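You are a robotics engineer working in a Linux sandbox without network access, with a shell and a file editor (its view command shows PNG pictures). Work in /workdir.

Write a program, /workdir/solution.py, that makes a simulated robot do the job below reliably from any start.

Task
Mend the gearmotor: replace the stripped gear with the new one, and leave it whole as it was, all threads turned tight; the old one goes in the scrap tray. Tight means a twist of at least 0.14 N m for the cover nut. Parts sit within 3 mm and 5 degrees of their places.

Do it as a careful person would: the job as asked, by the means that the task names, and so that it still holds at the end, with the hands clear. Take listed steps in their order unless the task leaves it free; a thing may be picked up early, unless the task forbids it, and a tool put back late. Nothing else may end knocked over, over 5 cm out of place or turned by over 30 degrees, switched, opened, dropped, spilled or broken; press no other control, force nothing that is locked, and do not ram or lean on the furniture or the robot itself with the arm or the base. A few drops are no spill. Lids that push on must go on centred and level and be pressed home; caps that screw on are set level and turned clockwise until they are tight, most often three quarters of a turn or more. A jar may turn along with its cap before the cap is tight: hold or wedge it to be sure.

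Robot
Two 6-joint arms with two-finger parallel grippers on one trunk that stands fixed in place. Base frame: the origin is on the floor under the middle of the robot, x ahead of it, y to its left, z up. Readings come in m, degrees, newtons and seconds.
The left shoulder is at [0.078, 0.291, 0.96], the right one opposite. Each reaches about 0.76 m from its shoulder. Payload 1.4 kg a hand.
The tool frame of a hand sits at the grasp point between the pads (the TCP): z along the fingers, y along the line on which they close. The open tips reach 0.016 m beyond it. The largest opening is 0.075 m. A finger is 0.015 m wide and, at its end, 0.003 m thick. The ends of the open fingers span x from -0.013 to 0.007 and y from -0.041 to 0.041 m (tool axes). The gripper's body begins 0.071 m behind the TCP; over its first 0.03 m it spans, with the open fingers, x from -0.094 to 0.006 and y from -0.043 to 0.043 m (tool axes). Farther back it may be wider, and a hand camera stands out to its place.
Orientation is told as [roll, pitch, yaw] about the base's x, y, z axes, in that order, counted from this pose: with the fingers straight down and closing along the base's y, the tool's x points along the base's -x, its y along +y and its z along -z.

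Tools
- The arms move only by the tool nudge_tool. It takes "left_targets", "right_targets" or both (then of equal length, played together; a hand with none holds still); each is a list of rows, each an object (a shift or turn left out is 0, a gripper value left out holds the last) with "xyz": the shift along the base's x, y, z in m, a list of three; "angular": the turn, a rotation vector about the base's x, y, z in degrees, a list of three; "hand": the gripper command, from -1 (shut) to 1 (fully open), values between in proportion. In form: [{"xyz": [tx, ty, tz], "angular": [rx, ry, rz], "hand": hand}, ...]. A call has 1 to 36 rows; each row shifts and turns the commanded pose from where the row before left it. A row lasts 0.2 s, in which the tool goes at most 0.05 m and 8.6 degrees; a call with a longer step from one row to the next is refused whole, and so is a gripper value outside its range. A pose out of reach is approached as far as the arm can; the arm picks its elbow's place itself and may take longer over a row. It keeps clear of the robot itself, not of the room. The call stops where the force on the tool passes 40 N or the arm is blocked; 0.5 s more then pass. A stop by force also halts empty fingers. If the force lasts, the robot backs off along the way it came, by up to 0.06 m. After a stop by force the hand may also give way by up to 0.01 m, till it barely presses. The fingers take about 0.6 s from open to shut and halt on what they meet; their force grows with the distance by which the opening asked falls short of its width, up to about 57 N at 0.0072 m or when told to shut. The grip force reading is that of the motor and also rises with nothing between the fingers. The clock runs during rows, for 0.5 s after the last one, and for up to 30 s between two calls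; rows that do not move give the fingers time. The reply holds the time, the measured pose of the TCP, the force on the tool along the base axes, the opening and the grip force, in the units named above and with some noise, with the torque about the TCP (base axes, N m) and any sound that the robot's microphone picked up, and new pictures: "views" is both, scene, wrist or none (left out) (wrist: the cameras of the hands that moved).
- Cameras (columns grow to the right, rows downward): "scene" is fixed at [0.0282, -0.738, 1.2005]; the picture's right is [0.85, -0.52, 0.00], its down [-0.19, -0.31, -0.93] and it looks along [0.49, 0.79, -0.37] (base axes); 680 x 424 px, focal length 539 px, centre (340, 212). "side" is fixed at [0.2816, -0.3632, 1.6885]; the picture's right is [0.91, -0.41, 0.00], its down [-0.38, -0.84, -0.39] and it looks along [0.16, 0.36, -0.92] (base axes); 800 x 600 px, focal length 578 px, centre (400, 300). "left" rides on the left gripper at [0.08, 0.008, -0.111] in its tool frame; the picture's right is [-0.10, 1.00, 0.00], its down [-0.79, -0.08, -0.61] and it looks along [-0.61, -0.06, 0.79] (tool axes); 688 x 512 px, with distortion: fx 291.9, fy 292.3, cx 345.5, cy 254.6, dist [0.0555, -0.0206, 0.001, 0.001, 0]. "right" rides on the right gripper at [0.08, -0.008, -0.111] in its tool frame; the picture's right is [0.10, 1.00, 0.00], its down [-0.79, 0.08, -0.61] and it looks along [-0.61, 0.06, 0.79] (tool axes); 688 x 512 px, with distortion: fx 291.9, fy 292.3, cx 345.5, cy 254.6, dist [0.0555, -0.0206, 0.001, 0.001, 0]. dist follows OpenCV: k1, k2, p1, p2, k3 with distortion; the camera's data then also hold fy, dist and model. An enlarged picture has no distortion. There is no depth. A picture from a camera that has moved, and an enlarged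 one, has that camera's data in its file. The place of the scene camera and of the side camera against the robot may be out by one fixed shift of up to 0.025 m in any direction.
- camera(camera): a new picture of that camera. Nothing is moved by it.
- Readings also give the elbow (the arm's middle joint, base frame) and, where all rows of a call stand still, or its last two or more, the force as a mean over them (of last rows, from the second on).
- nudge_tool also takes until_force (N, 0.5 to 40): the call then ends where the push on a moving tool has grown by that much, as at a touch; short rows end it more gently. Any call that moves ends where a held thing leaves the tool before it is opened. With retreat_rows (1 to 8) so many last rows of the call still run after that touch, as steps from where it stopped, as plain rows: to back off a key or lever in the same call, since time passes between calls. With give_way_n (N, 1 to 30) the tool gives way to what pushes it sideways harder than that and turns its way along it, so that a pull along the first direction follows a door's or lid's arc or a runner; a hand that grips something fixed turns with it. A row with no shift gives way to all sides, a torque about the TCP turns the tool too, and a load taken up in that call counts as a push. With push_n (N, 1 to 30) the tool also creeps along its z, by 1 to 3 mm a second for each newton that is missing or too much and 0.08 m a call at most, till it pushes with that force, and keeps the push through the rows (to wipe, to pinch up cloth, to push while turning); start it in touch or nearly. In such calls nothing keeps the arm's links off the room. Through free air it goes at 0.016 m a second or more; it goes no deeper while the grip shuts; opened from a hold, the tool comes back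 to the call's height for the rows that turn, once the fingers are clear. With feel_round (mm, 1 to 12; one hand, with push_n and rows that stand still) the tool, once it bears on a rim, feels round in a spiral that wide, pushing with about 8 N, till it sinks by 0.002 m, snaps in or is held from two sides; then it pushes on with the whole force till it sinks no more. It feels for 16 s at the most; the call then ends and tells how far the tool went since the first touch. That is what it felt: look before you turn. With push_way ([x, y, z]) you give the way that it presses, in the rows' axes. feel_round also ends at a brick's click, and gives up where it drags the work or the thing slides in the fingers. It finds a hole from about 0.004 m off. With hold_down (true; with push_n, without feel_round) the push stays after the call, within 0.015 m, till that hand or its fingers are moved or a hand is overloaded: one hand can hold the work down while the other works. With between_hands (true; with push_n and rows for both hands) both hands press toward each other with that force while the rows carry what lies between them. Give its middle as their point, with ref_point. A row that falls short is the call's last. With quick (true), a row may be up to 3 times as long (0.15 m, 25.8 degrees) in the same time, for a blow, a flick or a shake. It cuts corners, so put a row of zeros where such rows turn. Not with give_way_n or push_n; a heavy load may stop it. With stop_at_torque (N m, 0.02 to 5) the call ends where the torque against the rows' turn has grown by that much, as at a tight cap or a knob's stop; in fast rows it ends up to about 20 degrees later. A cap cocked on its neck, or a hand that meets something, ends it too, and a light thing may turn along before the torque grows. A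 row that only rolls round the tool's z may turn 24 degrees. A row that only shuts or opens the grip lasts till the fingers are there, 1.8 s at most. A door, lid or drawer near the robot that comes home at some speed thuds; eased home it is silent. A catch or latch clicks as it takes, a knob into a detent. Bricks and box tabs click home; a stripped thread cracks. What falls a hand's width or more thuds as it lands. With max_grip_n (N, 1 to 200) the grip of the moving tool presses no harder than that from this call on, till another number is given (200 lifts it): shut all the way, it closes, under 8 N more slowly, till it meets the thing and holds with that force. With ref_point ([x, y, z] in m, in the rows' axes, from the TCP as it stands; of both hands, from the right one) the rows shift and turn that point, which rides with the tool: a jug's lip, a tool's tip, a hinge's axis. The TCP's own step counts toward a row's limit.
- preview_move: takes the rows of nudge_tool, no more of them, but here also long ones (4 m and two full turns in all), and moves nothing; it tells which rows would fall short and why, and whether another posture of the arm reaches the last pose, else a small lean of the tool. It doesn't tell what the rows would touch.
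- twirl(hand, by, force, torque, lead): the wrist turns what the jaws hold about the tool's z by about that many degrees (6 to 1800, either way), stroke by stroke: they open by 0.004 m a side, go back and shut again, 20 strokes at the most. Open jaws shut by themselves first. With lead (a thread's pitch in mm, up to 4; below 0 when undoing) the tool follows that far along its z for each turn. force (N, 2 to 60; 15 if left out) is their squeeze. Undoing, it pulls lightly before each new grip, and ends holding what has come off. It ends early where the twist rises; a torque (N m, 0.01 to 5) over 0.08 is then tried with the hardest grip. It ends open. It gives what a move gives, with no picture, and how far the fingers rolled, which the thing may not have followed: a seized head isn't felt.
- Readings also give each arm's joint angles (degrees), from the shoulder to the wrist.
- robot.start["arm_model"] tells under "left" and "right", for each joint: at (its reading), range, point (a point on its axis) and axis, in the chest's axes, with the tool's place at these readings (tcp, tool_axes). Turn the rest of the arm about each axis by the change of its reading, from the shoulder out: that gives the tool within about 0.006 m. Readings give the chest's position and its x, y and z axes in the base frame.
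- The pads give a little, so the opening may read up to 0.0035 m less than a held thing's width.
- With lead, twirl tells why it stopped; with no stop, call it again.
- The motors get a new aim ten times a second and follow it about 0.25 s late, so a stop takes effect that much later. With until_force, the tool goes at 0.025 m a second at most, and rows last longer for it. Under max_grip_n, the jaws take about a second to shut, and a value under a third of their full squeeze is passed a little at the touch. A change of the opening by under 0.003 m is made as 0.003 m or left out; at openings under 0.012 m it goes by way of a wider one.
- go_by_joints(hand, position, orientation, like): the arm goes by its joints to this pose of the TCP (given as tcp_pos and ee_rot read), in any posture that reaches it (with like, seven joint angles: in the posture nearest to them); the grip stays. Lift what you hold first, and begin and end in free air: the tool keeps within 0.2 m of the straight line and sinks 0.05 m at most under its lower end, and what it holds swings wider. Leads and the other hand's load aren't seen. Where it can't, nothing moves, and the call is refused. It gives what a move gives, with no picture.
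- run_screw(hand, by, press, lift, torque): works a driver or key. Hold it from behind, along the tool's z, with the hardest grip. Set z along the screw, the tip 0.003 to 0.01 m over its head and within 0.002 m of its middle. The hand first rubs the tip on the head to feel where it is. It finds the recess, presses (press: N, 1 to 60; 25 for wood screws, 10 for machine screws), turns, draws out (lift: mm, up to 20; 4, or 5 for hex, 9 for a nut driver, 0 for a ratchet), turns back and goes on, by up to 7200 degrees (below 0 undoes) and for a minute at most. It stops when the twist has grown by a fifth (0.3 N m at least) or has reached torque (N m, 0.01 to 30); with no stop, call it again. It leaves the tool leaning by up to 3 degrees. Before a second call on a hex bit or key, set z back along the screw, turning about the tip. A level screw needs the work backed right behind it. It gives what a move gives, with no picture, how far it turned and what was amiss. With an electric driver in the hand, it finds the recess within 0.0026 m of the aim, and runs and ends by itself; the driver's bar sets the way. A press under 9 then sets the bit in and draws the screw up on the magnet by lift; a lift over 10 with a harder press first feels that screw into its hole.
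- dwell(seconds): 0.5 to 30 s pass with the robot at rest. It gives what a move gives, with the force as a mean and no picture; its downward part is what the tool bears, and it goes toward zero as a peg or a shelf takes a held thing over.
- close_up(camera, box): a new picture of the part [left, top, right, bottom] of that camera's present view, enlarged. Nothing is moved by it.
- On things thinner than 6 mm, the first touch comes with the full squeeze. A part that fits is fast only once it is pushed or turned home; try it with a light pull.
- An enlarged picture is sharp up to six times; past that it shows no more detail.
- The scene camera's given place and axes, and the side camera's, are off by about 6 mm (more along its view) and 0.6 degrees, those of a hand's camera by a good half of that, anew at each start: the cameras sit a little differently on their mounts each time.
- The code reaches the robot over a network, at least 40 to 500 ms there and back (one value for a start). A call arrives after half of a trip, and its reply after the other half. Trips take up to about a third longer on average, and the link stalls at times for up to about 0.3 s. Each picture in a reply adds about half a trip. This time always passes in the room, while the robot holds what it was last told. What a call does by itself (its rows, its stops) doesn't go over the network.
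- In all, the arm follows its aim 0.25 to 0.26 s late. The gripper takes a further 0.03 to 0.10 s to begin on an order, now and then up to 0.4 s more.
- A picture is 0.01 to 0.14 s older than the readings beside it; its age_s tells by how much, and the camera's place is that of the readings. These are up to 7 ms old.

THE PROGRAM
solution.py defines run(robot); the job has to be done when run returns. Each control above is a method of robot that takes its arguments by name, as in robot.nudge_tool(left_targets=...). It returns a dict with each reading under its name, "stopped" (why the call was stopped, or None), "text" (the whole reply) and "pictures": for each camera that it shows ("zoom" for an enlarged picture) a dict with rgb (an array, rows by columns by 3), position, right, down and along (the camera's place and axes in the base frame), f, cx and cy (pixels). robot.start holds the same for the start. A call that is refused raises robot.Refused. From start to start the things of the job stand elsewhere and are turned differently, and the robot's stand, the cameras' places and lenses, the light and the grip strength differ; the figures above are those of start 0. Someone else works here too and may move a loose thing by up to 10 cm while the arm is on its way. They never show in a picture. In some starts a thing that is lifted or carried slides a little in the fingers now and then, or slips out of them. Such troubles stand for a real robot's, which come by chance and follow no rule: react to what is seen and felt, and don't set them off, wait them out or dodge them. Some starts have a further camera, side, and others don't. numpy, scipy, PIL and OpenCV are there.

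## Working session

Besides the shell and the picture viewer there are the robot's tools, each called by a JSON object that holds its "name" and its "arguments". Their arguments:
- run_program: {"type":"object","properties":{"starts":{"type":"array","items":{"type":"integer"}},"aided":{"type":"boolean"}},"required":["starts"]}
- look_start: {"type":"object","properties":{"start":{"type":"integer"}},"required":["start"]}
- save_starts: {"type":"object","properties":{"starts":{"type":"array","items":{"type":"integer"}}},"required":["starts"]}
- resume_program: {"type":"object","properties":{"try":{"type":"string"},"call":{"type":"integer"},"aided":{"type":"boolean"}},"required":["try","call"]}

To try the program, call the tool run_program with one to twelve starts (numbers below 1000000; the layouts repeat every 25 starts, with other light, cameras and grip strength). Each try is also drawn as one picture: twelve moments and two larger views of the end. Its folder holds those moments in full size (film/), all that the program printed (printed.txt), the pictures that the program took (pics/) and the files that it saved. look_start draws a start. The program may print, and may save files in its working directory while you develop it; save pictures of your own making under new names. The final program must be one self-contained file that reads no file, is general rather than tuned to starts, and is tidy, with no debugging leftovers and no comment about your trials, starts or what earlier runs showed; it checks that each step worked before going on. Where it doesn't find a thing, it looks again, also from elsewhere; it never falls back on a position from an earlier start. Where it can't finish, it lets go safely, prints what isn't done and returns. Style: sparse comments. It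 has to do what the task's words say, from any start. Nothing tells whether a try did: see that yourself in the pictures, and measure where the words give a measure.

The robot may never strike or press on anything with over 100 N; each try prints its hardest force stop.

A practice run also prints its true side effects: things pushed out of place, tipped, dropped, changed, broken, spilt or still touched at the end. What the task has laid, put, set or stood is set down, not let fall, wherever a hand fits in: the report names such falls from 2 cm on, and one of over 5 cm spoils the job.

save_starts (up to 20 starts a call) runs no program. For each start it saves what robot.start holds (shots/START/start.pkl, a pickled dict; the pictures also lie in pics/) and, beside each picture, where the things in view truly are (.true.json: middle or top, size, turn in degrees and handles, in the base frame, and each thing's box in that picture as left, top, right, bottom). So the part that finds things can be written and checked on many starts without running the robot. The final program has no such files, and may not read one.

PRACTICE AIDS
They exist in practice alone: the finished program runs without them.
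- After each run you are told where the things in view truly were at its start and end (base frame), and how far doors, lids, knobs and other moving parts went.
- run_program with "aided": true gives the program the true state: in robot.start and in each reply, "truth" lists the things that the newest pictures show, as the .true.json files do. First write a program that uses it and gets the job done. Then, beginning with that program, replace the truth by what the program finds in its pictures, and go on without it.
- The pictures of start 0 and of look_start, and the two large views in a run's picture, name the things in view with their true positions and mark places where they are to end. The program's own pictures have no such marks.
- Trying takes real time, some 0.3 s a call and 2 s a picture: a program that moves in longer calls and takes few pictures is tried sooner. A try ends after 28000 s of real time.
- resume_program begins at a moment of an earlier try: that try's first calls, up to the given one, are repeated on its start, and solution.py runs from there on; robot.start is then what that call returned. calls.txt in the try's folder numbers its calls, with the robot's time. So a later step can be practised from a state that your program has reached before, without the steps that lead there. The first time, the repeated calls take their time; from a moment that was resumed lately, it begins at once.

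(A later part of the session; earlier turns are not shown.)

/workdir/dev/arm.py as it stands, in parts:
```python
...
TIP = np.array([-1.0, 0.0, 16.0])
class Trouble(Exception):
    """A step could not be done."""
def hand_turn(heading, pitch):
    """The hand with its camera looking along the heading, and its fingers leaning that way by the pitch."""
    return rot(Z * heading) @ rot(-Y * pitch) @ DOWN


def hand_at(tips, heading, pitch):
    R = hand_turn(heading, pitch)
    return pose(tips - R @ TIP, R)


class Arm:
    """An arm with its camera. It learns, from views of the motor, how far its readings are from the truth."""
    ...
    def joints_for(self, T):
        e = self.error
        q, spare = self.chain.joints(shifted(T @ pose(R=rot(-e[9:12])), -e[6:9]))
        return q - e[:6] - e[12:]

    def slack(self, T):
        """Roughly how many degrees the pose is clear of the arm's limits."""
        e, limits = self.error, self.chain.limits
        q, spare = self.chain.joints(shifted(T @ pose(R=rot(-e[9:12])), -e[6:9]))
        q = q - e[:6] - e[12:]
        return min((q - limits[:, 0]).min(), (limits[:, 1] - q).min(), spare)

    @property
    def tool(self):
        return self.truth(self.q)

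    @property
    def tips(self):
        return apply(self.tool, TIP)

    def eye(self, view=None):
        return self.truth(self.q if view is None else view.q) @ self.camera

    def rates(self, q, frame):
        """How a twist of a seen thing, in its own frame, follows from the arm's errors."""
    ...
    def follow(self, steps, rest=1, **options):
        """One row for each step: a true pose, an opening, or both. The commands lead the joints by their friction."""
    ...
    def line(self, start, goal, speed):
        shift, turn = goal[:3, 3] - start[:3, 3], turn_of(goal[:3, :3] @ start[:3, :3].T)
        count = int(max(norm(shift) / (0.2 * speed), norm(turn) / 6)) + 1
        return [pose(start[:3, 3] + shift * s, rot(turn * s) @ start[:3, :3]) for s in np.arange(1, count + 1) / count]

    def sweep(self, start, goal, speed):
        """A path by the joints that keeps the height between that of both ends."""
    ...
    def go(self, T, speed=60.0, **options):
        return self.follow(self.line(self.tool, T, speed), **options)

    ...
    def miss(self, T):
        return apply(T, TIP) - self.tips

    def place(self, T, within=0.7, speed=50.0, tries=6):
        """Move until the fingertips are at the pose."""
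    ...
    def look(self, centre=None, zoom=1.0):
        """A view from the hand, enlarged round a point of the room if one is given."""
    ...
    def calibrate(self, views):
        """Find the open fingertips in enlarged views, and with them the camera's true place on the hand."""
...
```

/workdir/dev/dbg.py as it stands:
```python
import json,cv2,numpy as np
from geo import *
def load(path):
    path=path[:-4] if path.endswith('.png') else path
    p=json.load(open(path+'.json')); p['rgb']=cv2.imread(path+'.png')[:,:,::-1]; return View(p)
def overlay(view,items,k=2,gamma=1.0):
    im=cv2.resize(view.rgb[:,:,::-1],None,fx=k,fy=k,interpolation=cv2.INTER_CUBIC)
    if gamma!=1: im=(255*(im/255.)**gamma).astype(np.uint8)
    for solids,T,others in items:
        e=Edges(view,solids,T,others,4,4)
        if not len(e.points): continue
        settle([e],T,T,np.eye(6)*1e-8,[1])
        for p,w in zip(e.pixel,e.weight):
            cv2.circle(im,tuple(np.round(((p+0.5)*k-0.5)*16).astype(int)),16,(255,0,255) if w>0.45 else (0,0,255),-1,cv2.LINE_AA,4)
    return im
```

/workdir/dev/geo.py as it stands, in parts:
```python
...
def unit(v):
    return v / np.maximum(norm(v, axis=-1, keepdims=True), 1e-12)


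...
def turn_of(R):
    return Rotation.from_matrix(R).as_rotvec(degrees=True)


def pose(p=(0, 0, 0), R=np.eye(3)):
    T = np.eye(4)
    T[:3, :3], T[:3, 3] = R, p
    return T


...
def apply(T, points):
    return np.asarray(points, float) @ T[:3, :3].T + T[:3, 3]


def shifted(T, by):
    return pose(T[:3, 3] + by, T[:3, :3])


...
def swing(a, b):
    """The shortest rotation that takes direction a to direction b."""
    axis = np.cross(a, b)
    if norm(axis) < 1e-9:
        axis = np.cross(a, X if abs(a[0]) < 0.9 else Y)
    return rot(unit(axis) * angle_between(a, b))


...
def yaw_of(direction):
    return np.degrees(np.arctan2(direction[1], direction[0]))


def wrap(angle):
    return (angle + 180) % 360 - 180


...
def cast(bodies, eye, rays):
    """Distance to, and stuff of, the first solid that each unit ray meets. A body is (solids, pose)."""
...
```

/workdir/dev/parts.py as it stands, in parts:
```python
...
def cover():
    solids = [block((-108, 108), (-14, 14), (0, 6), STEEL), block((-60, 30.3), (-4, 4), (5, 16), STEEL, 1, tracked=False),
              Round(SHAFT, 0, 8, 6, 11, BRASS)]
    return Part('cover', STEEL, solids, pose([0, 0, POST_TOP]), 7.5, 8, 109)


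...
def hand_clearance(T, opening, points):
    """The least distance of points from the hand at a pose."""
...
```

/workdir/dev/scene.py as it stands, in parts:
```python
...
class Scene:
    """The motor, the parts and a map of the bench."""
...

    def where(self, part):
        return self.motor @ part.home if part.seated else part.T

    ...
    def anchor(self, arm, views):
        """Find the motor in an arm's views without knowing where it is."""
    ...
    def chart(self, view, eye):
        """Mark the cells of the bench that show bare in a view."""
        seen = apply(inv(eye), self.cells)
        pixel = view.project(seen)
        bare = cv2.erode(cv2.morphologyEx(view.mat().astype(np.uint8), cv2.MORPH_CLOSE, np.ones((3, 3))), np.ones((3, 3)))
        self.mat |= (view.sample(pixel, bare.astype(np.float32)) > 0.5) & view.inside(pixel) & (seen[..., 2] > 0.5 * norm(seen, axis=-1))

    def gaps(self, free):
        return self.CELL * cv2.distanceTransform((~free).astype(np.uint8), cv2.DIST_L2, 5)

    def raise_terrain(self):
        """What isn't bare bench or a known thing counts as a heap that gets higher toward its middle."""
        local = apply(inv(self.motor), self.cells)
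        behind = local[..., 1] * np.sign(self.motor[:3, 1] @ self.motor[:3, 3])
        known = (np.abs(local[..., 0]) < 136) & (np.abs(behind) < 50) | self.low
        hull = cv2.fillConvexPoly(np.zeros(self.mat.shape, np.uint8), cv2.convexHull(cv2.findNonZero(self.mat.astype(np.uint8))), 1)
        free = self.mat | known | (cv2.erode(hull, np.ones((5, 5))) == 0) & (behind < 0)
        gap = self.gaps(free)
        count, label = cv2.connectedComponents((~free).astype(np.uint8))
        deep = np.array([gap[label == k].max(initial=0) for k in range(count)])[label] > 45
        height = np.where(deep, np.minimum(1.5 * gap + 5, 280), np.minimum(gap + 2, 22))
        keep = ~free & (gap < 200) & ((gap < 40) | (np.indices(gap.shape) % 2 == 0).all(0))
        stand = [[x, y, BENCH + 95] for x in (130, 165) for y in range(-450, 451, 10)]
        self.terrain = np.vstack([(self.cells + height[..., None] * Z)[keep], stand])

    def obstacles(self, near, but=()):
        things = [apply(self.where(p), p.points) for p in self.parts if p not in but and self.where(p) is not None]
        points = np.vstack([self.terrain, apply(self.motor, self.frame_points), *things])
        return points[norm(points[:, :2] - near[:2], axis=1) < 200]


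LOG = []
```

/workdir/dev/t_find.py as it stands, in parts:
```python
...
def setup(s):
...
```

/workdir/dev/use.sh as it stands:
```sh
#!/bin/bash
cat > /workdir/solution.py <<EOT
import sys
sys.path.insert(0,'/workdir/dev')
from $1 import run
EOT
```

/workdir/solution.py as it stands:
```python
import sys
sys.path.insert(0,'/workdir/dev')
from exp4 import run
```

View /tmp/m.png

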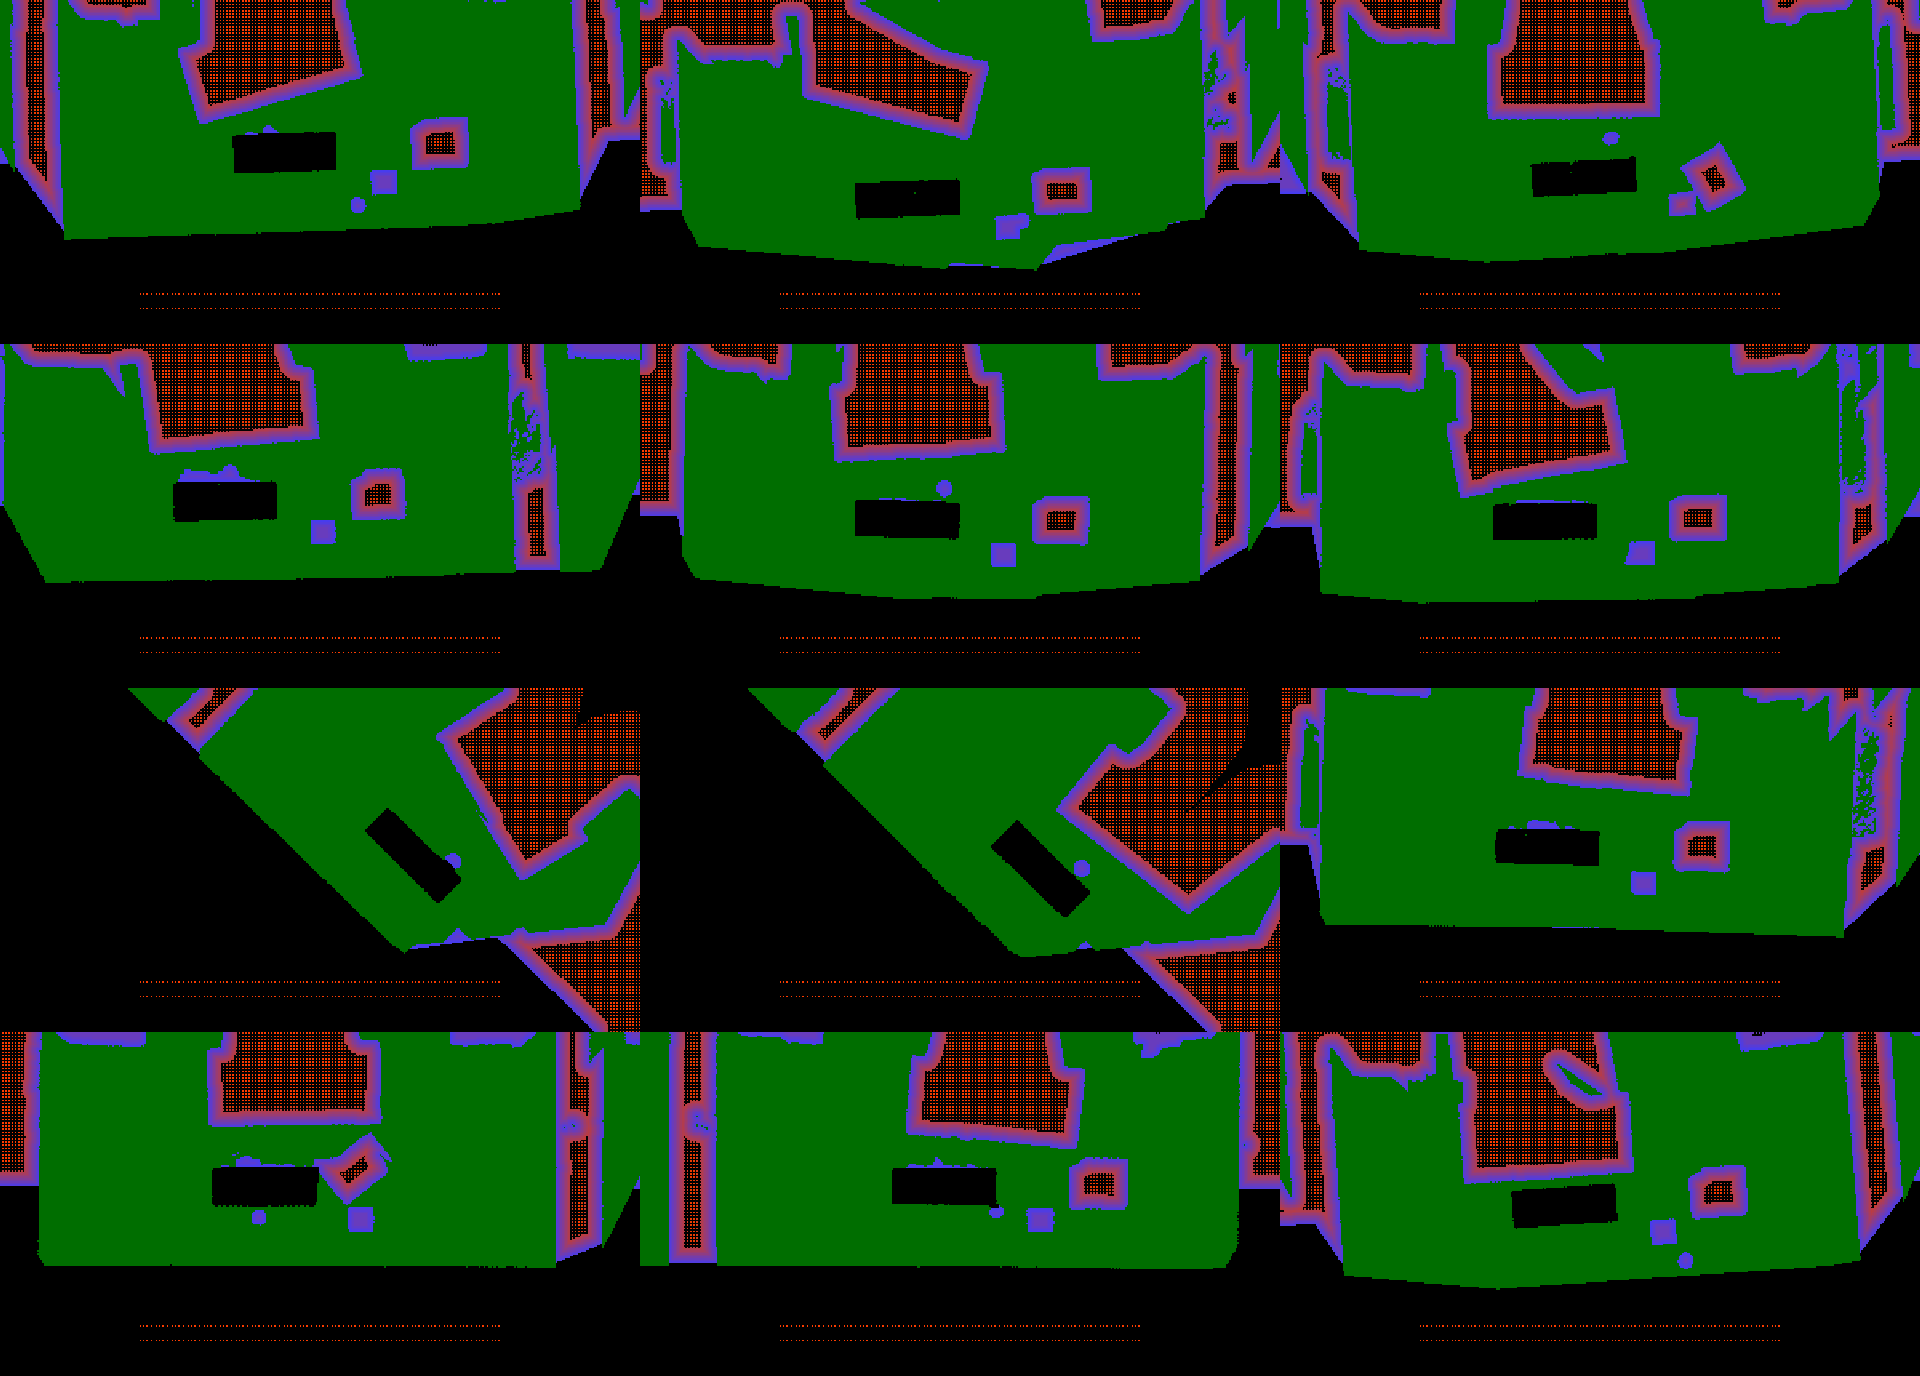

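```bash
cd /workdir/dev
cat > job.py <<'EOF'
from scene import *
# ---------------------------------------------------------------- handling

CRUISE = BENCH + 128
PITCHES = (0, 10, 20, 30)
THREAD = 0.8


class Hands:
    """Moving the arms about, and taking and setting down parts."""

    def __init__(self, robot):
        self.robot, self.scene = robot, Scene()
        self.arms, self.busy = [Arm(robot, 'left'), Arm(robot, 'right')], None

    def st(self, arm, tag):
        print(f'{arm.reply["time"]:7.1f}', arm.side, tag, 'tips', apply(inv(self.scene.motor), arm.tips) if self.scene.motor is not None else '', 'w', round(arm.width, 1), 'F', arm.force, 'T', arm.torque, arm.reply.get('sound') or '')

    def lookout(self, arm, azimuth, reach=290.0, height=245.0, pitch=8.0):
        azimuth *= np.sign(arm.chain.base[1])
        return hand_at(arm.chain.base * [1, 1, 0] + rot(Z * azimuth) @ [reach, 0, BENCH + height], azimuth, pitch)

    def aloft(self, arm, T):
        """The pose, raised till the fingers and their load pass over the motor."""
        lowest = apply(T, TIP)[2] if arm.held is None else (T @ arm.hold)[2, 3]
        return shifted(T, Z * max(0.0, CRUISE - lowest))

    def use(self, arm):
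        if self.busy not in (None, arm):
            other, self.busy = self.busy, None
            self.travel(other, self.lookout(other, 25, 250), 200)
        self.busy = arm

    def travel(self, arm, T, speed=150.0, opening=None):
        """Go up, over and down to a pose."""
        start = arm.tool
        if norm((T - start)[:2, 3]) < 8 and norm(turn_of(T[:3, :3] @ start[:3, :3].T)) < 8:
            steps = arm.line(start, T, speed / 2)
        else:
            up, over = self.aloft(arm, start), self.aloft(arm, T)
            steps = arm.line(start, up, speed / 2) + [up] * int(up[2, 3] > start[2, 3] + 5) + arm.sweep(up, over, speed)
            if over[2, 3] > T[2, 3] + 1:
                steps += [over] + arm.line(over, T, speed / 2)
        if opening is not None:
            steps[len(steps) // 2] = (steps[len(steps) // 2], opening)
        if not arm.follow(steps):
            raise Trouble(f'the {arm.side} arm was stopped on its way')

    def fix(self, arm):
        view = arm.look()
        good = self.scene.fix(arm, [view])
        return view, good

    # Choosing how to hold

    def grasp(self, part, T, heading, pitch):
        R = swing(Z, T[:3, 2]) @ hand_turn(heading, pitch)
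        return pose(apply(T, Z * (part.height + 5 * abs(np.sin(np.radians(pitch))))) - R @ TIP, R)

    def way(self, arm, part, T, pitch):
        """The best hand pose with this pitch for a part at T, with a mark that is negative if it won't do."""
        scene = self.scene
        facing = yaw_of(scene.motor[:3, 1] * np.sign(scene.motor[:3, 1] @ scene.motor[:3, 3]))
        headings = yaw_of(T[:3, 0]) + np.array([0, 180]) if part is scene.cover else facing + np.arange(-165, 180, 15)
        points, best = None, (-9.0, None)
        for heading in headings:
            H = self.grasp(part, T, heading, pitch)
            high = shifted(H, Z * max(0.0, CRUISE - T[2, 3]))
            slack = min(arm.slack(H), arm.slack(high))
            if slack < 1:
                continue
            points = scene.obstacles(T[:3, 3], [part]) if points is None else points
            clear = min(hand_clearance(H, part.width + 11, points), hand_clearance(high, part.width + 11, points) - 5)
            eye = (shifted(H, 15 * Z) @ arm.camera)[:3, 3]
            sights = apply(T, part.points[::4]) - eye
            hidden = np.mean(cast([(scene.frame, scene.motor)], eye, unit(sights))[0] < norm(sights, axis=1) - 3)
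            mark = min(slack / 16, 1) + min(clear / 8, 1) - abs(wrap(heading - facing)) / 300 - hidden / 2 - pitch / 200
            best = max(best, (mark if clear > 1 else min(mark, 0) + clear - 1.5, H), key=lambda way: way[0])
        return best

    def choose(self, part, places, arms=None):
        """The arm and pitch that serve best at all the places."""
        options = [(min(self.way(arm, part, T, pitch)[0] for T in places) + 0.15 * (arm is self.busy), arm, pitch)
                   for arm in arms or self.arms if arm.anchored for pitch in PITCHES]
        print('   choose', part.name, [(round(m, 2), a.side[0], p) for m, a, p in options])
        return max(options, key=lambda option: option[0])

    def spot(self, part, holds, near):
        """A free place on the bench that each (arm, pitch) can serve."""
        scene = self.scene
        taken = ~scene.mat
        for other in scene.parts:
            if other is not part and not other.seated and other.T is not None:
                cells = np.rint((apply(other.T, other.points)[:, 1::-1] - scene.cells[0, 0, 1::-1]) / scene.CELL).astype(np.int32)
                taken = taken | (cv2.fillConvexPoly(np.zeros(taken.shape, np.uint8), cv2.convexHull(cells), 1) > 0)
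        room = scene.gaps(taken)
        long = part is scene.cover
        cells = scene.cells[::3, ::3][room[::3, ::3] > (14 if long else part.radius) + 20]
        cost = norm(cells[:, :2] - near[:2], axis=1)
        best = (np.inf, None)
        for k in np.argsort(cost)[:1500]:
            for turn in (0, -30, 30, -60, 60, 90) if long else (0,):
                T = pose(cells[k], rot(Z * turn) @ scene.motor[:3, :3])
                price = cost[k] + abs(turn)
                if price > best[0]:
                    continue
                under = np.rint((apply(T, part.points)[:, :2] - scene.cells[0, 0, :2]) / scene.CELL).astype(int)
                if room[tuple(np.clip(under, 0, np.array(room.shape) - 1).T)].min() > 16:
                    mark = min(self.way(arm, part, T, pitch)[0] for arm, pitch in holds)
                    if mark > 0:
                        best = min(best, (price + 250 * (2 - mark), T), key=lambda spot: spot[0])
            if cost[k] + 40 > best[0]:
                break
        if best[1] is None:
            raise Trouble(f'there is no free place for the {part.name}')
        return best[1]

    # Taking and setting down

    def snap(self, arm, point, tag, zoom=3.0):
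        views = [arm.look(), arm.look(point, zoom)]
        SHOTS.append(dict(tag=tag, views=views, eye=arm.eye(), camera=arm.camera, motor=self.scene.motor, held=arm.held and arm.held.name, hold=arm.hold, tool=arm.tool,
                          parts={p.name: (p.seated, self.scene.where(p)) for p in self.scene.parts}))
        return views

    def take(self, arm, part, pitch):
        scene = self.scene
        T = scene.where(part)
        H = self.way(arm, part, T, pitch)[1]
        self.use(arm)
        self.travel(arm, self.aloft(arm, shifted(H, 25 * Z)), opening=part.width + 11)
        self.fix(arm)
        arm.go(shifted(H, 22 * Z), 80)
        scene.fix(arm, self.snap(arm, T[:3, 3], 'over ' + part.name))
        arm.place(shifted(H, 5 * Z), 1.0)
        arm.place(H)
        self.st(arm, 'at ' + part.name)
        arm.follow([0.0])
        self.st(arm, 'gripped')
        scene.fix(arm, self.snap(arm, T[:3, 3], 'gripped ' + part.name))
        self.st(arm, 'gripped')
        self.lift(arm, part)

    def lift(self, arm, part):
        arm.held, arm.hold = part, inv(arm.tool) @ self.scene.where(part)
        part.seated, part.T = False, None
        start = arm.tool
        for z in (8, 16, 28):
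            arm.go(shifted(start, z * Z), 30)
            self.st(arm, f'lifted {z}')
        arm.go(self.aloft(arm, shifted(start, 30 * Z)), 60)
        self.scene.fix(arm, self.snap(arm, (arm.tool @ arm.hold)[:3, 3], 'lifted ' + part.name))

    def set_down(self, arm, T, pitch):
        part = arm.held
        H = self.way(arm, part, T, pitch)[1]
        self.travel(arm, shifted(H, 45 * Z))
        self.scene.fix(arm, self.snap(arm, T[:3, 3], 'carrying ' + part.name))
        arm.go(shifted(H, 8 * Z), 60)
        self.st(arm, 'over bench')
        for z in (2, -1, -4, -7, -10):
            arm.go(shifted(H, z * Z), 25)
            self.st(arm, f'down {z} foot {(arm.tool @ arm.hold)[2, 3] - BENCH:.1f}')
            if arm.force[2] > 3:
                break
        part.T = arm.tool @ arm.hold
        part.T[2, 3] = BENCH
        arm.go(shifted(arm.tool, 0.5 * Z))
        arm.follow([part.width + 12])
        arm.held = None
        arm.go(shifted(arm.tool, 30 * Z))
        self.scene.fix(arm, self.snap(arm, T[:3, 3], 'parked ' + part.name))

    # Nuts

    def stroke_plan(self, nut):
        """The arm, pitch and range of headings for the longest stroke at a nut's place."""
        T = self.scene.motor @ nut.home
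        points, options = self.scene.obstacles(T[:3, 3], self.scene.nuts + [self.scene.cover]), []
        for arm, pitch in itertools.product([arm for arm in self.arms if arm.anchored], PITCHES):
            headings = arm.joints_for(self.grasp(nut, T, 0, 0))[0] + np.arange(-140, 141, 5)
            poses = [self.grasp(nut, T, heading, pitch) for heading in headings]
            good = [arm.slack(H) > 5 and arm.slack(shifted(H, 25 * Z)) > 2 and hand_clearance(H, 30, points) > 5 for H in poses]
            for fine, run in itertools.groupby(zip(good, headings), key=lambda pair: pair[0]):
                run = [heading for _, heading in run]
                if fine:
                    options.append((run[-1] - run[0] - 2 * pitch + 20 * (arm is self.busy), arm, pitch, run[0], run[-1]))
        if not options:
            raise Trouble(f'the {nut.name} is out of reach')
        return max(options, key=lambda option: option[0])[1:]

    def arc(self, nut, pitch, start, end, rise, lead=0.0, step=20.0):
        share = np.linspace(0, 1, int(abs(end - start) / step) + 2)[1:]
        share = 0.75 * share + 0.125 * (1 - np.cos(np.pi * share))
        T = self.scene.motor @ nut.home
        return [self.grasp(nut, shifted(T, Z * (rise + lead * s * (end - start) / 360)), start + s * (end - start), pitch) for s in share]

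    def unscrew(self, nut):
        arm, pitch, low, high = self.stroke_plan(nut)
        print('plan', arm.side, pitch, low, high)
        self.use(arm)
        T = self.scene.motor @ nut.home
        for heading in (high, low, (low + high) / 2):
            self.travel(arm, shifted(self.grasp(nut, T, heading, pitch), 25 * Z), opening=30)
            self.fix(arm)
        arm.place(shifted(self.grasp(nut, T, heading, pitch), 8 * Z), 1.0)
        arm.place(self.grasp(nut, T, heading, pitch), 1.0)
        self.scene.fix(arm, self.snap(arm, T[:3, 3], 'at ' + nut.name))
        rise, steps = 0.0, []
        for stroke in range(int(4000 / (high - low))):
            steps += self.arc(nut, pitch, heading, low, rise)
            steps += [(shifted(steps[-1], 0.1 * Z), 12.0), shifted(steps[-1], 0.2 * Z)] + self.arc(nut, pitch, low, high, rise, THREAD)
            heading, rise, top = high, rise + THREAD * (high - low) / 360, steps[-1]
            arm.follow(steps + [shifted(top, 7 * Z)], rest=0, quick=True)
            up = -arm.miss(top)[2]
            self.st(arm, f'stroke {stroke} {rise:.1f} up {up:.1f}')
            if up > 3.5:
                break
            steps = [top, (shifted(top, 0.1 * Z), 29.0)]
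        nut.T, nut.seated = shifted(T, Z * (rise + up)), False
        self.lift(arm, nut)
        return arm, pitch

    # Looking round

    def survey(self):
        scene, views = self.scene, {arm: [] for arm in self.arms}
        for arm in self.arms:
            self.travel(arm, shifted(arm.tool, Z * max(0.0, BENCH + 220 - arm.tips[2])), opening=75)
            self.travel(arm, self.lookout(arm, 25, 250), 200)
        for arm in self.arms:
            close = []
            for where in ((-38, 330), (-15, 400, 215), (15, 330), (50, 270), (25, 250)):
                self.travel(arm, self.lookout(arm, *where), 220)
                views[arm].append(arm.look())
                close.append(arm.look(apply(arm.tool, 8 * Z), 2.6))
            print('calibrated', arm.calibrate(close), arm.camera[:3, 3])
        for arm in self.arms:
            print('anchor', scene.anchor(arm, views[arm]))
        for arm in self.arms:
            for view in views[arm]:
                scene.fix(arm, [view])
            for view in views[arm] * arm.anchored:
                scene.chart(view, arm.eye(view))
        scene.raise_terrain()
        print('motor', scene.motor[:3, 3], yaw_of(scene.motor[:3, 0]))
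        return views


SHOTS = []
EOF
cat > exp5.py <<'EOF'
from job import *
import time,pickle,traceback
np.set_printoptions(suppress=True,linewidth=200,precision=2)
def dump(h,name='state.pkl'):
    for s in SHOTS:
        for v in s['views']: v.image=None
    keep=[(a.robot,a.reply) for a in h.arms]; r=h.robot; h.robot=None
    for a in h.arms: a.robot=None
    pickle.dump(h,open(name,'wb'))
    for a,(x,_) in zip(h.arms,keep): a.robot=x
    h.robot=r
    pickle.dump(dict(log=LOG,shots=SHOTS),open('log.pkl','wb'))
def run(robot):
    t0=time.time(); h=Hands(robot); sc=h.scene
    try:
        h.survey(); print('real',time.time()-t0)
        home=sc.motor@sc.cover.home
        _,ca,cp=h.choose(sc.cover,[home]); cspot=sc.cover.T=h.spot(sc.cover,[(ca,cp)],home[:3,3]); print('cover spot',apply(inv(sc.motor),cspot[:3,3]))
        for n in sc.nuts:
            arm,pitch=h.unscrew(n)
            sc.cover.seated=False; T=h.spot(n,[(arm,pitch)],(sc.motor@n.home)[:3,3]); sc.cover.seated=True
            h.set_down(arm,T,pitch); print('real',time.time()-t0)
        h.take(ca,sc.cover,cp); h.set_down(ca,cspot,cp); print('real',time.time()-t0)
        for g in sc.gears[::-1]+[sc.old]:
            home=sc.where(g); _,arm,pitch=h.choose(g,[home]); T=h.spot(g,[(arm,pitch)],home[:3,3])
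            h.take(arm,g,pitch); h.set_down(arm,T,pitch); print('real',time.time()-t0)
        for u,hd in((-50,0),(50,0),(0,-60),(0,60)):
            T=hand_at(apply(sc.motor,[u,-10,135]),hd,10)
            if arm.slack(T)>2: h.travel(arm,T,opening=60); sc.fix(arm,h.snap(arm,apply(sc.motor,[u,0,70]),'open',2.5))
    except Exception: traceback.print_exc()
    dump(h)
EOF
cat > t_plan.py <<'EOF'
from job import *
import t_find,time,scene,io,contextlib
np.set_printoptions(suppress=True,linewidth=200,precision=0)
for s in [0,2,5,6,9,16,17,18,19,23,24]:
    with contextlib.redirect_stdout(io.StringIO()): sc,arms,V=t_find.setup(s)
    h=Hands.__new__(Hands); h.scene,h.arms,h.busy=sc,arms,None
    print('== start',s,sc.motor[:3,3]); t=time.time()
    home=sc.motor@sc.cover.home
    m,ca,cp=h.choose(sc.cover,[home])
    if m<0: print('NO COVER'); continue
    cspot=sc.cover.T=h.spot(sc.cover,[(ca,cp)],home[:3,3]); print('cover',ca.side,cp,apply(inv(sc.motor),cspot[:3,3]),yaw_of(cspot[:3,0]),time.time()-t)
    for n in sc.nuts:
        arm,pitch,lo,hi=h.stroke_plan(n); h.busy=arm
        sc.cover.seated=False; n.T=h.spot(n,[(arm,pitch)],(sc.motor@n.home)[:3,3]); sc.cover.seated=True; n.seated=False
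        print(n.name,arm.side,pitch,round(lo),round(hi),apply(inv(sc.motor),n.T[:3,3]),time.time()-t)
    sc.cover.seated=False
    for g in sc.gears[::-1]+[sc.old]:
        home=sc.where(g)
        with contextlib.redirect_stdout(io.StringIO()): m,arm,pitch=h.choose(g,[home])
        h.busy=arm;g.T=h.spot(g,[(arm,pitch)],home[:3,3]); H=h.way(arm,g,home,pitch)[1]; g.seated=False; H2=h.way(arm,g,g.T,pitch)[1]
        print(g.name,round(m,2),arm.side,pitch,round(yaw_of(-H[:3,0])),apply(inv(sc.motor),g.T[:3,3]),round(yaw_of(-H2[:3,0])),round(time.time()-t,1))
EOF
python3 t_plan.py
```

```text
[0.   1.75 0.02 1.   0.   0.  ] [0.   1.75 0.   1.   0.   0.  ]
== start 0 [517.  84. 740.]
   choose cover [(np.float64(0.95), 'l', 0), (np.float64(1.54), 'l', 10), (np.float64(1.6), 'l', 20), (np.float64(1.55), 'l', 30), (-9.0, 'r', 0), (-9.0, 'r', 10), (-9.0, 'r', 20), (-9.0, 'r', 30)]
cover left 20 [ -7. -80.   0.] -87.84314823242104 0.17337608337402344
first nut left 0 -129 101 [-172.   -2.    0.] 0.47592806816101074
second nut right 20 -39 111 [176.  -3.   0.] 0.7934820652008057
output gear 1.81 right 30 2 [162. -63.   0.] 2 1.0
gold gear 1.87 right 30 2 [  15. -141.   -0.] 2 1.3
blue gear 1.73 left 10 -58 [ -57. -139.   -0.] 2 1.6
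black gear 1.87 left 10 -58 [-170.   46.    0.] 2 1.9
stripped gear 1.9 left 10 -58 [-174.  -50.    0.] 2 2.1
== start 2 [400. 129. 740.]
   choose cover [(np.float64(1.7), 'l', 0), (np.float64(1.65), 'l', 10), (np.float64(1.6), 'l', 20), (np.float64(1.55), 'l', 30), (-9.0, 'r', 0), (-9.0, 'r', 10), (-9.0, 'r', 20), (np.float64(1.55), 'r', 30)]
cover left 0 [  1. -85.   0.] -87.4789698358878 0.30614352226257324
first nut left 0 -131 104 [-162.   19.    0.] 0.5816385746002197
second nut left 0 -155 80 [158. -67.   0.] 1.4917058944702148
output gear 1.98 left 0 3 [ 144. -127.    0.] 3 2.8
gold gear 1.97 left 0 3 [-3. 96. -0.] 78 3.6
blue gear 1.95 left 0 63 [-75.  87.  -0.] 33 3.9
black gear 1.9 left 10 63 [57. 93. -0.] -27 4.2
stripped gear 1.9 left 10 -57 [-135.   90.   -0.] -12 4.4
== start 5 [453.  39. 740.]
   choose cover [(np.float64(1.31), 'l', 0), (np.float64(1.65), 'l', 10), (np.float64(1.6), 'l', 20), (np.float64(1.55), 'l', 30), (-9.0, 'r', 0), (-9.0, 'r', 10), (np.float64(1.48), 'r', 20), (np.float64(1.55), 'r', 30)]
cover left 10 [ -6. -89.   0.] -86.92148637444032 0.2544591426849365
first nut left 0 -142 93 [-169.    4.    0.] 0.49970102310180664
second nut right 10 -78 142 [169.  34.  -0.] 0.945490837097168
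output gear 1.88 right 20 3 [151. -74.   0.] 3 1.2
gold gear 1.91 right 20 3 [136.  95.  -0.] 18 1.6
blue gear 1.81 right 20 63 [  -9. -149.    0.] 48 2.2
black gear 1.75 left 10 63 [-117.   85.    0.] -27 2.7
stripped gear 1.9 left 10 -57 [-166.   52.    0.] -12 3.0
== start 6 [504. 232. 740.]
   choose cover [(np.float64(1.7), 'l', 0), (np.float64(1.65), 'l', 10), (np.float64(1.6), 'l', 20), (np.float64(1.55), 'l', 30), (-9.0, 'r', 0), (-9.0, 'r', 10), (-9.0, 'r', 20), (-9.0, 'r', 30)]
cover left 0 [ -1. -80.   0.] -88.98345622933665 0.16540122032165527
first nut left 0 -112 118 [-168.  -41.   -0.] 0.5122649669647217
second nut left 10 -134 91 [168. -47.   0.] 1.016829013824463
output gear 1.93 left 10 1 [  46. -141.    0.] 1 1.3
gold gear 1.94 left 10 1 [ -26. -140.    0.] 1 1.6
blue gear 1.9 left 10 61 [ -98. -139.   -0.] 1 1.9
black gear 1.9 left 10 61 [-179.    7.   -0.] 1 2.1
stripped gear 1.9 left 10 -59 [-157.  -90.   -0.] -14 2.4
== start 9 [458. 129. 740.]
   choose cover [(np.float64(1.68), 'l', 0), (np.float64(1.65), 'l', 10), (np.float64(1.6), 'l', 20), (np.float64(1.55), 'l', 30), (-9.0, 'r', 0), (-9.0, 'r', 10), (-9.0, 'r', 20), (-9.0, 'r', 30)]
cover left 0 [  7. -82.  -0.] -91.11453023123562 0.17696452140808105
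first nut left 0 -124 106 [-163.   11.    0.] 0.4343254566192627
second nut left 10 -146 79 [162. -55.  -0.] 0.8339321613311768
output gear 1.93 left 10 -1 [  56. -141.   -0.] -1 1.2
gold gear 1.95 left 0 59 [ -16. -142.   -0.] -1 1.6
blue gear 1.95 left 0 59 [ -88. -143.   -0.] -1 2.0
black gear 1.9 left 10 59 [-149.  -85.    0.] 14 2.5
stripped gear 1.9 left 10 -61 [-140.   84.    0.] -1 2.9
== start 16 [ 481. -231.  740.]
   choose cover [(-9.0, 'l', 0), (-9.0, 'l', 10), (-9.0, 'l', 20), (-9.0, 'l', 30), (np.float64(1.7), 'r', 0), (np.float64(1.65), 'r', 10), (np.float64(1.6), 'r', 20), (np.float64(1.55), 'r', 30)]
cover right 0 [ -0. -79.   0.] -134.02546930947673 0.11261558532714844
first nut right 10 -86 114 [-32.  74.   0.] 0.6002790927886963
second nut right 0 -116 119 [162.  11.  -0.] 0.8207542896270752
output gear 1.98 right 0 -44 [19. 90.  0.] -104 1.1
gold gear 1.97 right 0 -44 [  24. -139.    0.] -44 1.4
blue gear 1.95 right 0 16 [ -44. -138.    0.] -44 1.7
black gear 1.9 right 10 16 [-112. -137.    0.] -44 2.3
stripped gear 1.77 right 10 46 [ 54. 140.   0.] -44 3.5
== start 17 [ 448. -203.  740.]
   choose cover [(-9.0, 'l', 0), (-9.0, 'l', 10), (-9.0, 'l', 20), (-9.0, 'l', 30), (np.float64(1.7), 'r', 0), (np.float64(1.65), 'r', 10), (np.float64(1.6), 'r', 20), (np.float64(1.55), 'r', 30)]
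cover right 0 [ -3. -86.   0.] -134.4922479541035 0.13260412216186523
first nut right 10 -92 133 [-61.  75.   0.] 0.4389040470123291
second nut right 0 -110 125 [168.  14.   0.] 0.6955082416534424
output gear 1.98 right 0 -44 [143.  90.   0.] -44 1.0
gold gear 1.97 right 0 -44 [  22. -146.    0.] -44 1.4
blue gear 1.95 right 0 16 [ -46. -146.    0.] -44 1.7
black gear 1.9 right 10 16 [-1. 83.  0.] -44 2.0
stripped gear 1.8 right 20 31 [-156.  -85.    0.] -14 2.6
== start 18 [496. 129. 740.]
   choose cover [(np.float64(1.56), 'l', 0), (np.float64(1.65), 'l', 10), (np.float64(1.6), 'l', 20), (np.float64(1.55), 'l', 30), (-9.0, 'r', 0), (-9.0, 'r', 10), (-9.0, 'r', 20), (-9.0, 'r', 30)]
cover left 10 [  6. -84.   0.] -90.96299260037384 0.31766629219055176
first nut left 0 -124 106 [-163.    9.    0.] 0.557136058807373
second nut left 10 -105 50 [162. -69.   0.] 0.9958410263061523
output gear 1.93 left 10 -1 [  55. -143.    0.] -1 1.4
gold gear 1.94 left 10 -1 [ -17. -144.    0.] -1 1.8
blue gear 1.95 left 0 59 [-150.  -75.    0.] 29 2.4
black gear 1.9 left 10 59 [-164.   57.    0.] -1 2.9
stripped gear 1.9 left 10 -61 [-199.  -28.    0.] -1 3.3
== start 19 [511. 136. 740.]
   choose cover [(np.float64(1.42), 'l', 0), (np.float64(1.27), 'l', 10), (np.float64(1.6), 'l', 20), (np.float64(1.55), 'l', 30), (-9.0, 'r', 0), (-9.0, 'r', 10), (-9.0, 'r', 20), (-9.0, 'r', 30)]
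cover left 20 [   1. -135.    0.] -90.21128557609582 0.32662320137023926
first nut left 10 -118 102 [-180.   -3.   -0.] 0.6899597644805908
second nut left 20 -93 32 [132. -74.   0.] 0.8670713901519775
output gear 1.88 left 20 0 [ 157. -122.    0.] 0 1.1
gold gear 1.91 left 20 0 [-143.  -87.    0.] 0 1.4
blue gear 1.85 left 10 -60 [-204.  -52.   -0.] 0 1.8
black gear 1.87 left 10 -60 [-216.   32.   -0.] 0 2.3
stripped gear 1.9 left 10 -60 [-155. -147.    0.] 0 2.7
== start 23 [509.  38. 740.]
   choose cover [(-9.0, 'l', 0), (-9.0, 'l', 10), (np.float64(0.85), 'l', 20), (np.float64(1.55), 'l', 30), (-9.0, 'r', 0), (-9.0, 'r', 10), (-9.0, 'r', 20), (-9.0, 'r', 30)]
cover left 30 [-13. -85.   0.] -90.2427088172948 0.29343247413635254
first nut left 10 -134 91 [-182.   -1.   -0.] 0.685882568359375
second nut right 20 -54 106 [178.   0.   0.] 1.0190622806549072
output gear 1.82 right 20 15 [  47. -145.    0.] 0 1.2
gold gear 1.87 right 30 0 [ -25. -145.    0.] 0 1.3
blue gear 1.75 right 30 0 [ -97. -145.    0.] 0 1.5
black gear 1.63 left 20 -75 [-158.   71.   -0.] 0 1.7
stripped gear 1.76 left 20 -60 [-169.  -49.   -0.] 0 1.9
== start 24 [463.  86. 740.]
   choose cover [(np.float64(1.58), 'l', 0), (np.float64(1.65), 'l', 10), (np.float64(1.6), 'l', 20), (np.float64(1.55), 'l', 30), (-9.0, 'r', 0), (-9.0, 'r', 10), (-9.0, 'r', 20), (np.float64(1.55), 'r', 30)]
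cover left 10 [ -8. -87.  -0.] -85.98415118328495 0.201218843460083
first nut left 0 -130 100 [-170.   -3.   -0.] 0.47689199447631836
second nut right 10 -73 152 [169.  33.   0.] 1.0131816864013672
output gear 1.88 right 20 4 [177. -28.   0.] 4 1.3
gold gear 1.87 right 30 4 [149. -86.   0.] 4 1.7
blue gear 1.8 left 0 64 [ -12. -147.   -0.] 4 2.0
black gear 1.9 left 10 64 [-163.  -64.   -0.] 4 2.3
stripped gear 1.9 left 10 -56 [ -72. -142.   -0.] 4 2.6
```

```bash
cd /workdir/dev
python3 - <<'EOF'
s=open('job.py').read()
s=s.replace("""        cost = norm(cells[:, :2] - near[:2], axis=1)
""","""        cost = norm(cells[:, :2] - near[:2], axis=1) + 2 * np.maximum(0, (cells - scene.motor[:3, 3]) @ scene.back)
""")
s=s.replace("facing = yaw_of(scene.motor[:3, 1] * np.sign(scene.motor[:3, 1] @ scene.motor[:3, 3]))","facing = yaw_of(scene.back)")
open('job.py','w').write(s)
s=open('scene.py').read()
s=s.replace("""    def where(self, part):""","""    @property
    def back(self):
        return self.motor[:3, 1] * np.sign(self.motor[:3, 1] @ self.motor[:3, 3])

    def where(self, part):""")
s=s.replace("behind = local[..., 1] * np.sign(self.motor[:3, 1] @ self.motor[:3, 3])","behind = (self.cells - self.motor[:3, 3]) @ self.back")
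open('scene.py','w').write(s)
EOF
cat > t_look.py <<'EOF'
from job import *
import pickle
class R: pass
r=R(); r.start=pickle.load(open('/workdir/runs/008_start5/survey.pkl','rb'))['start']
h=Hands(r)
for a in h.arms:
  for w in ((-38, 330), (-15, 400, 215), (15, 330), (50, 270), (25, 250)):
    T=h.lookout(a,*w); print(w,T[:3,3].round(),round(a.slack(T),1))
EOF
python3 t_look.py; cd ..; bash dev/use.sh exp5
```

```text
(-38, 330) [ 317.   99. 1001.] 13.1
(-15, 400, 215) [443. 198. 971.] 13.2
(15, 330) [ 375.  385. 1001.] 13.1
(50, 270) [ 231.  505. 1001.] 15.0
(25, 250) [ 283.  404. 1001.] 15.0
(-38, 330) [ 317.  -99. 1001.] 13.1
(-15, 400, 215) [ 443. -197.  971.] 13.2
(15, 330) [ 375. -384. 1001.] 13.1
(50, 270) [ 231. -504. 1001.] 15.0
(25, 250) [ 283. -404. 1001.] 14.9
```

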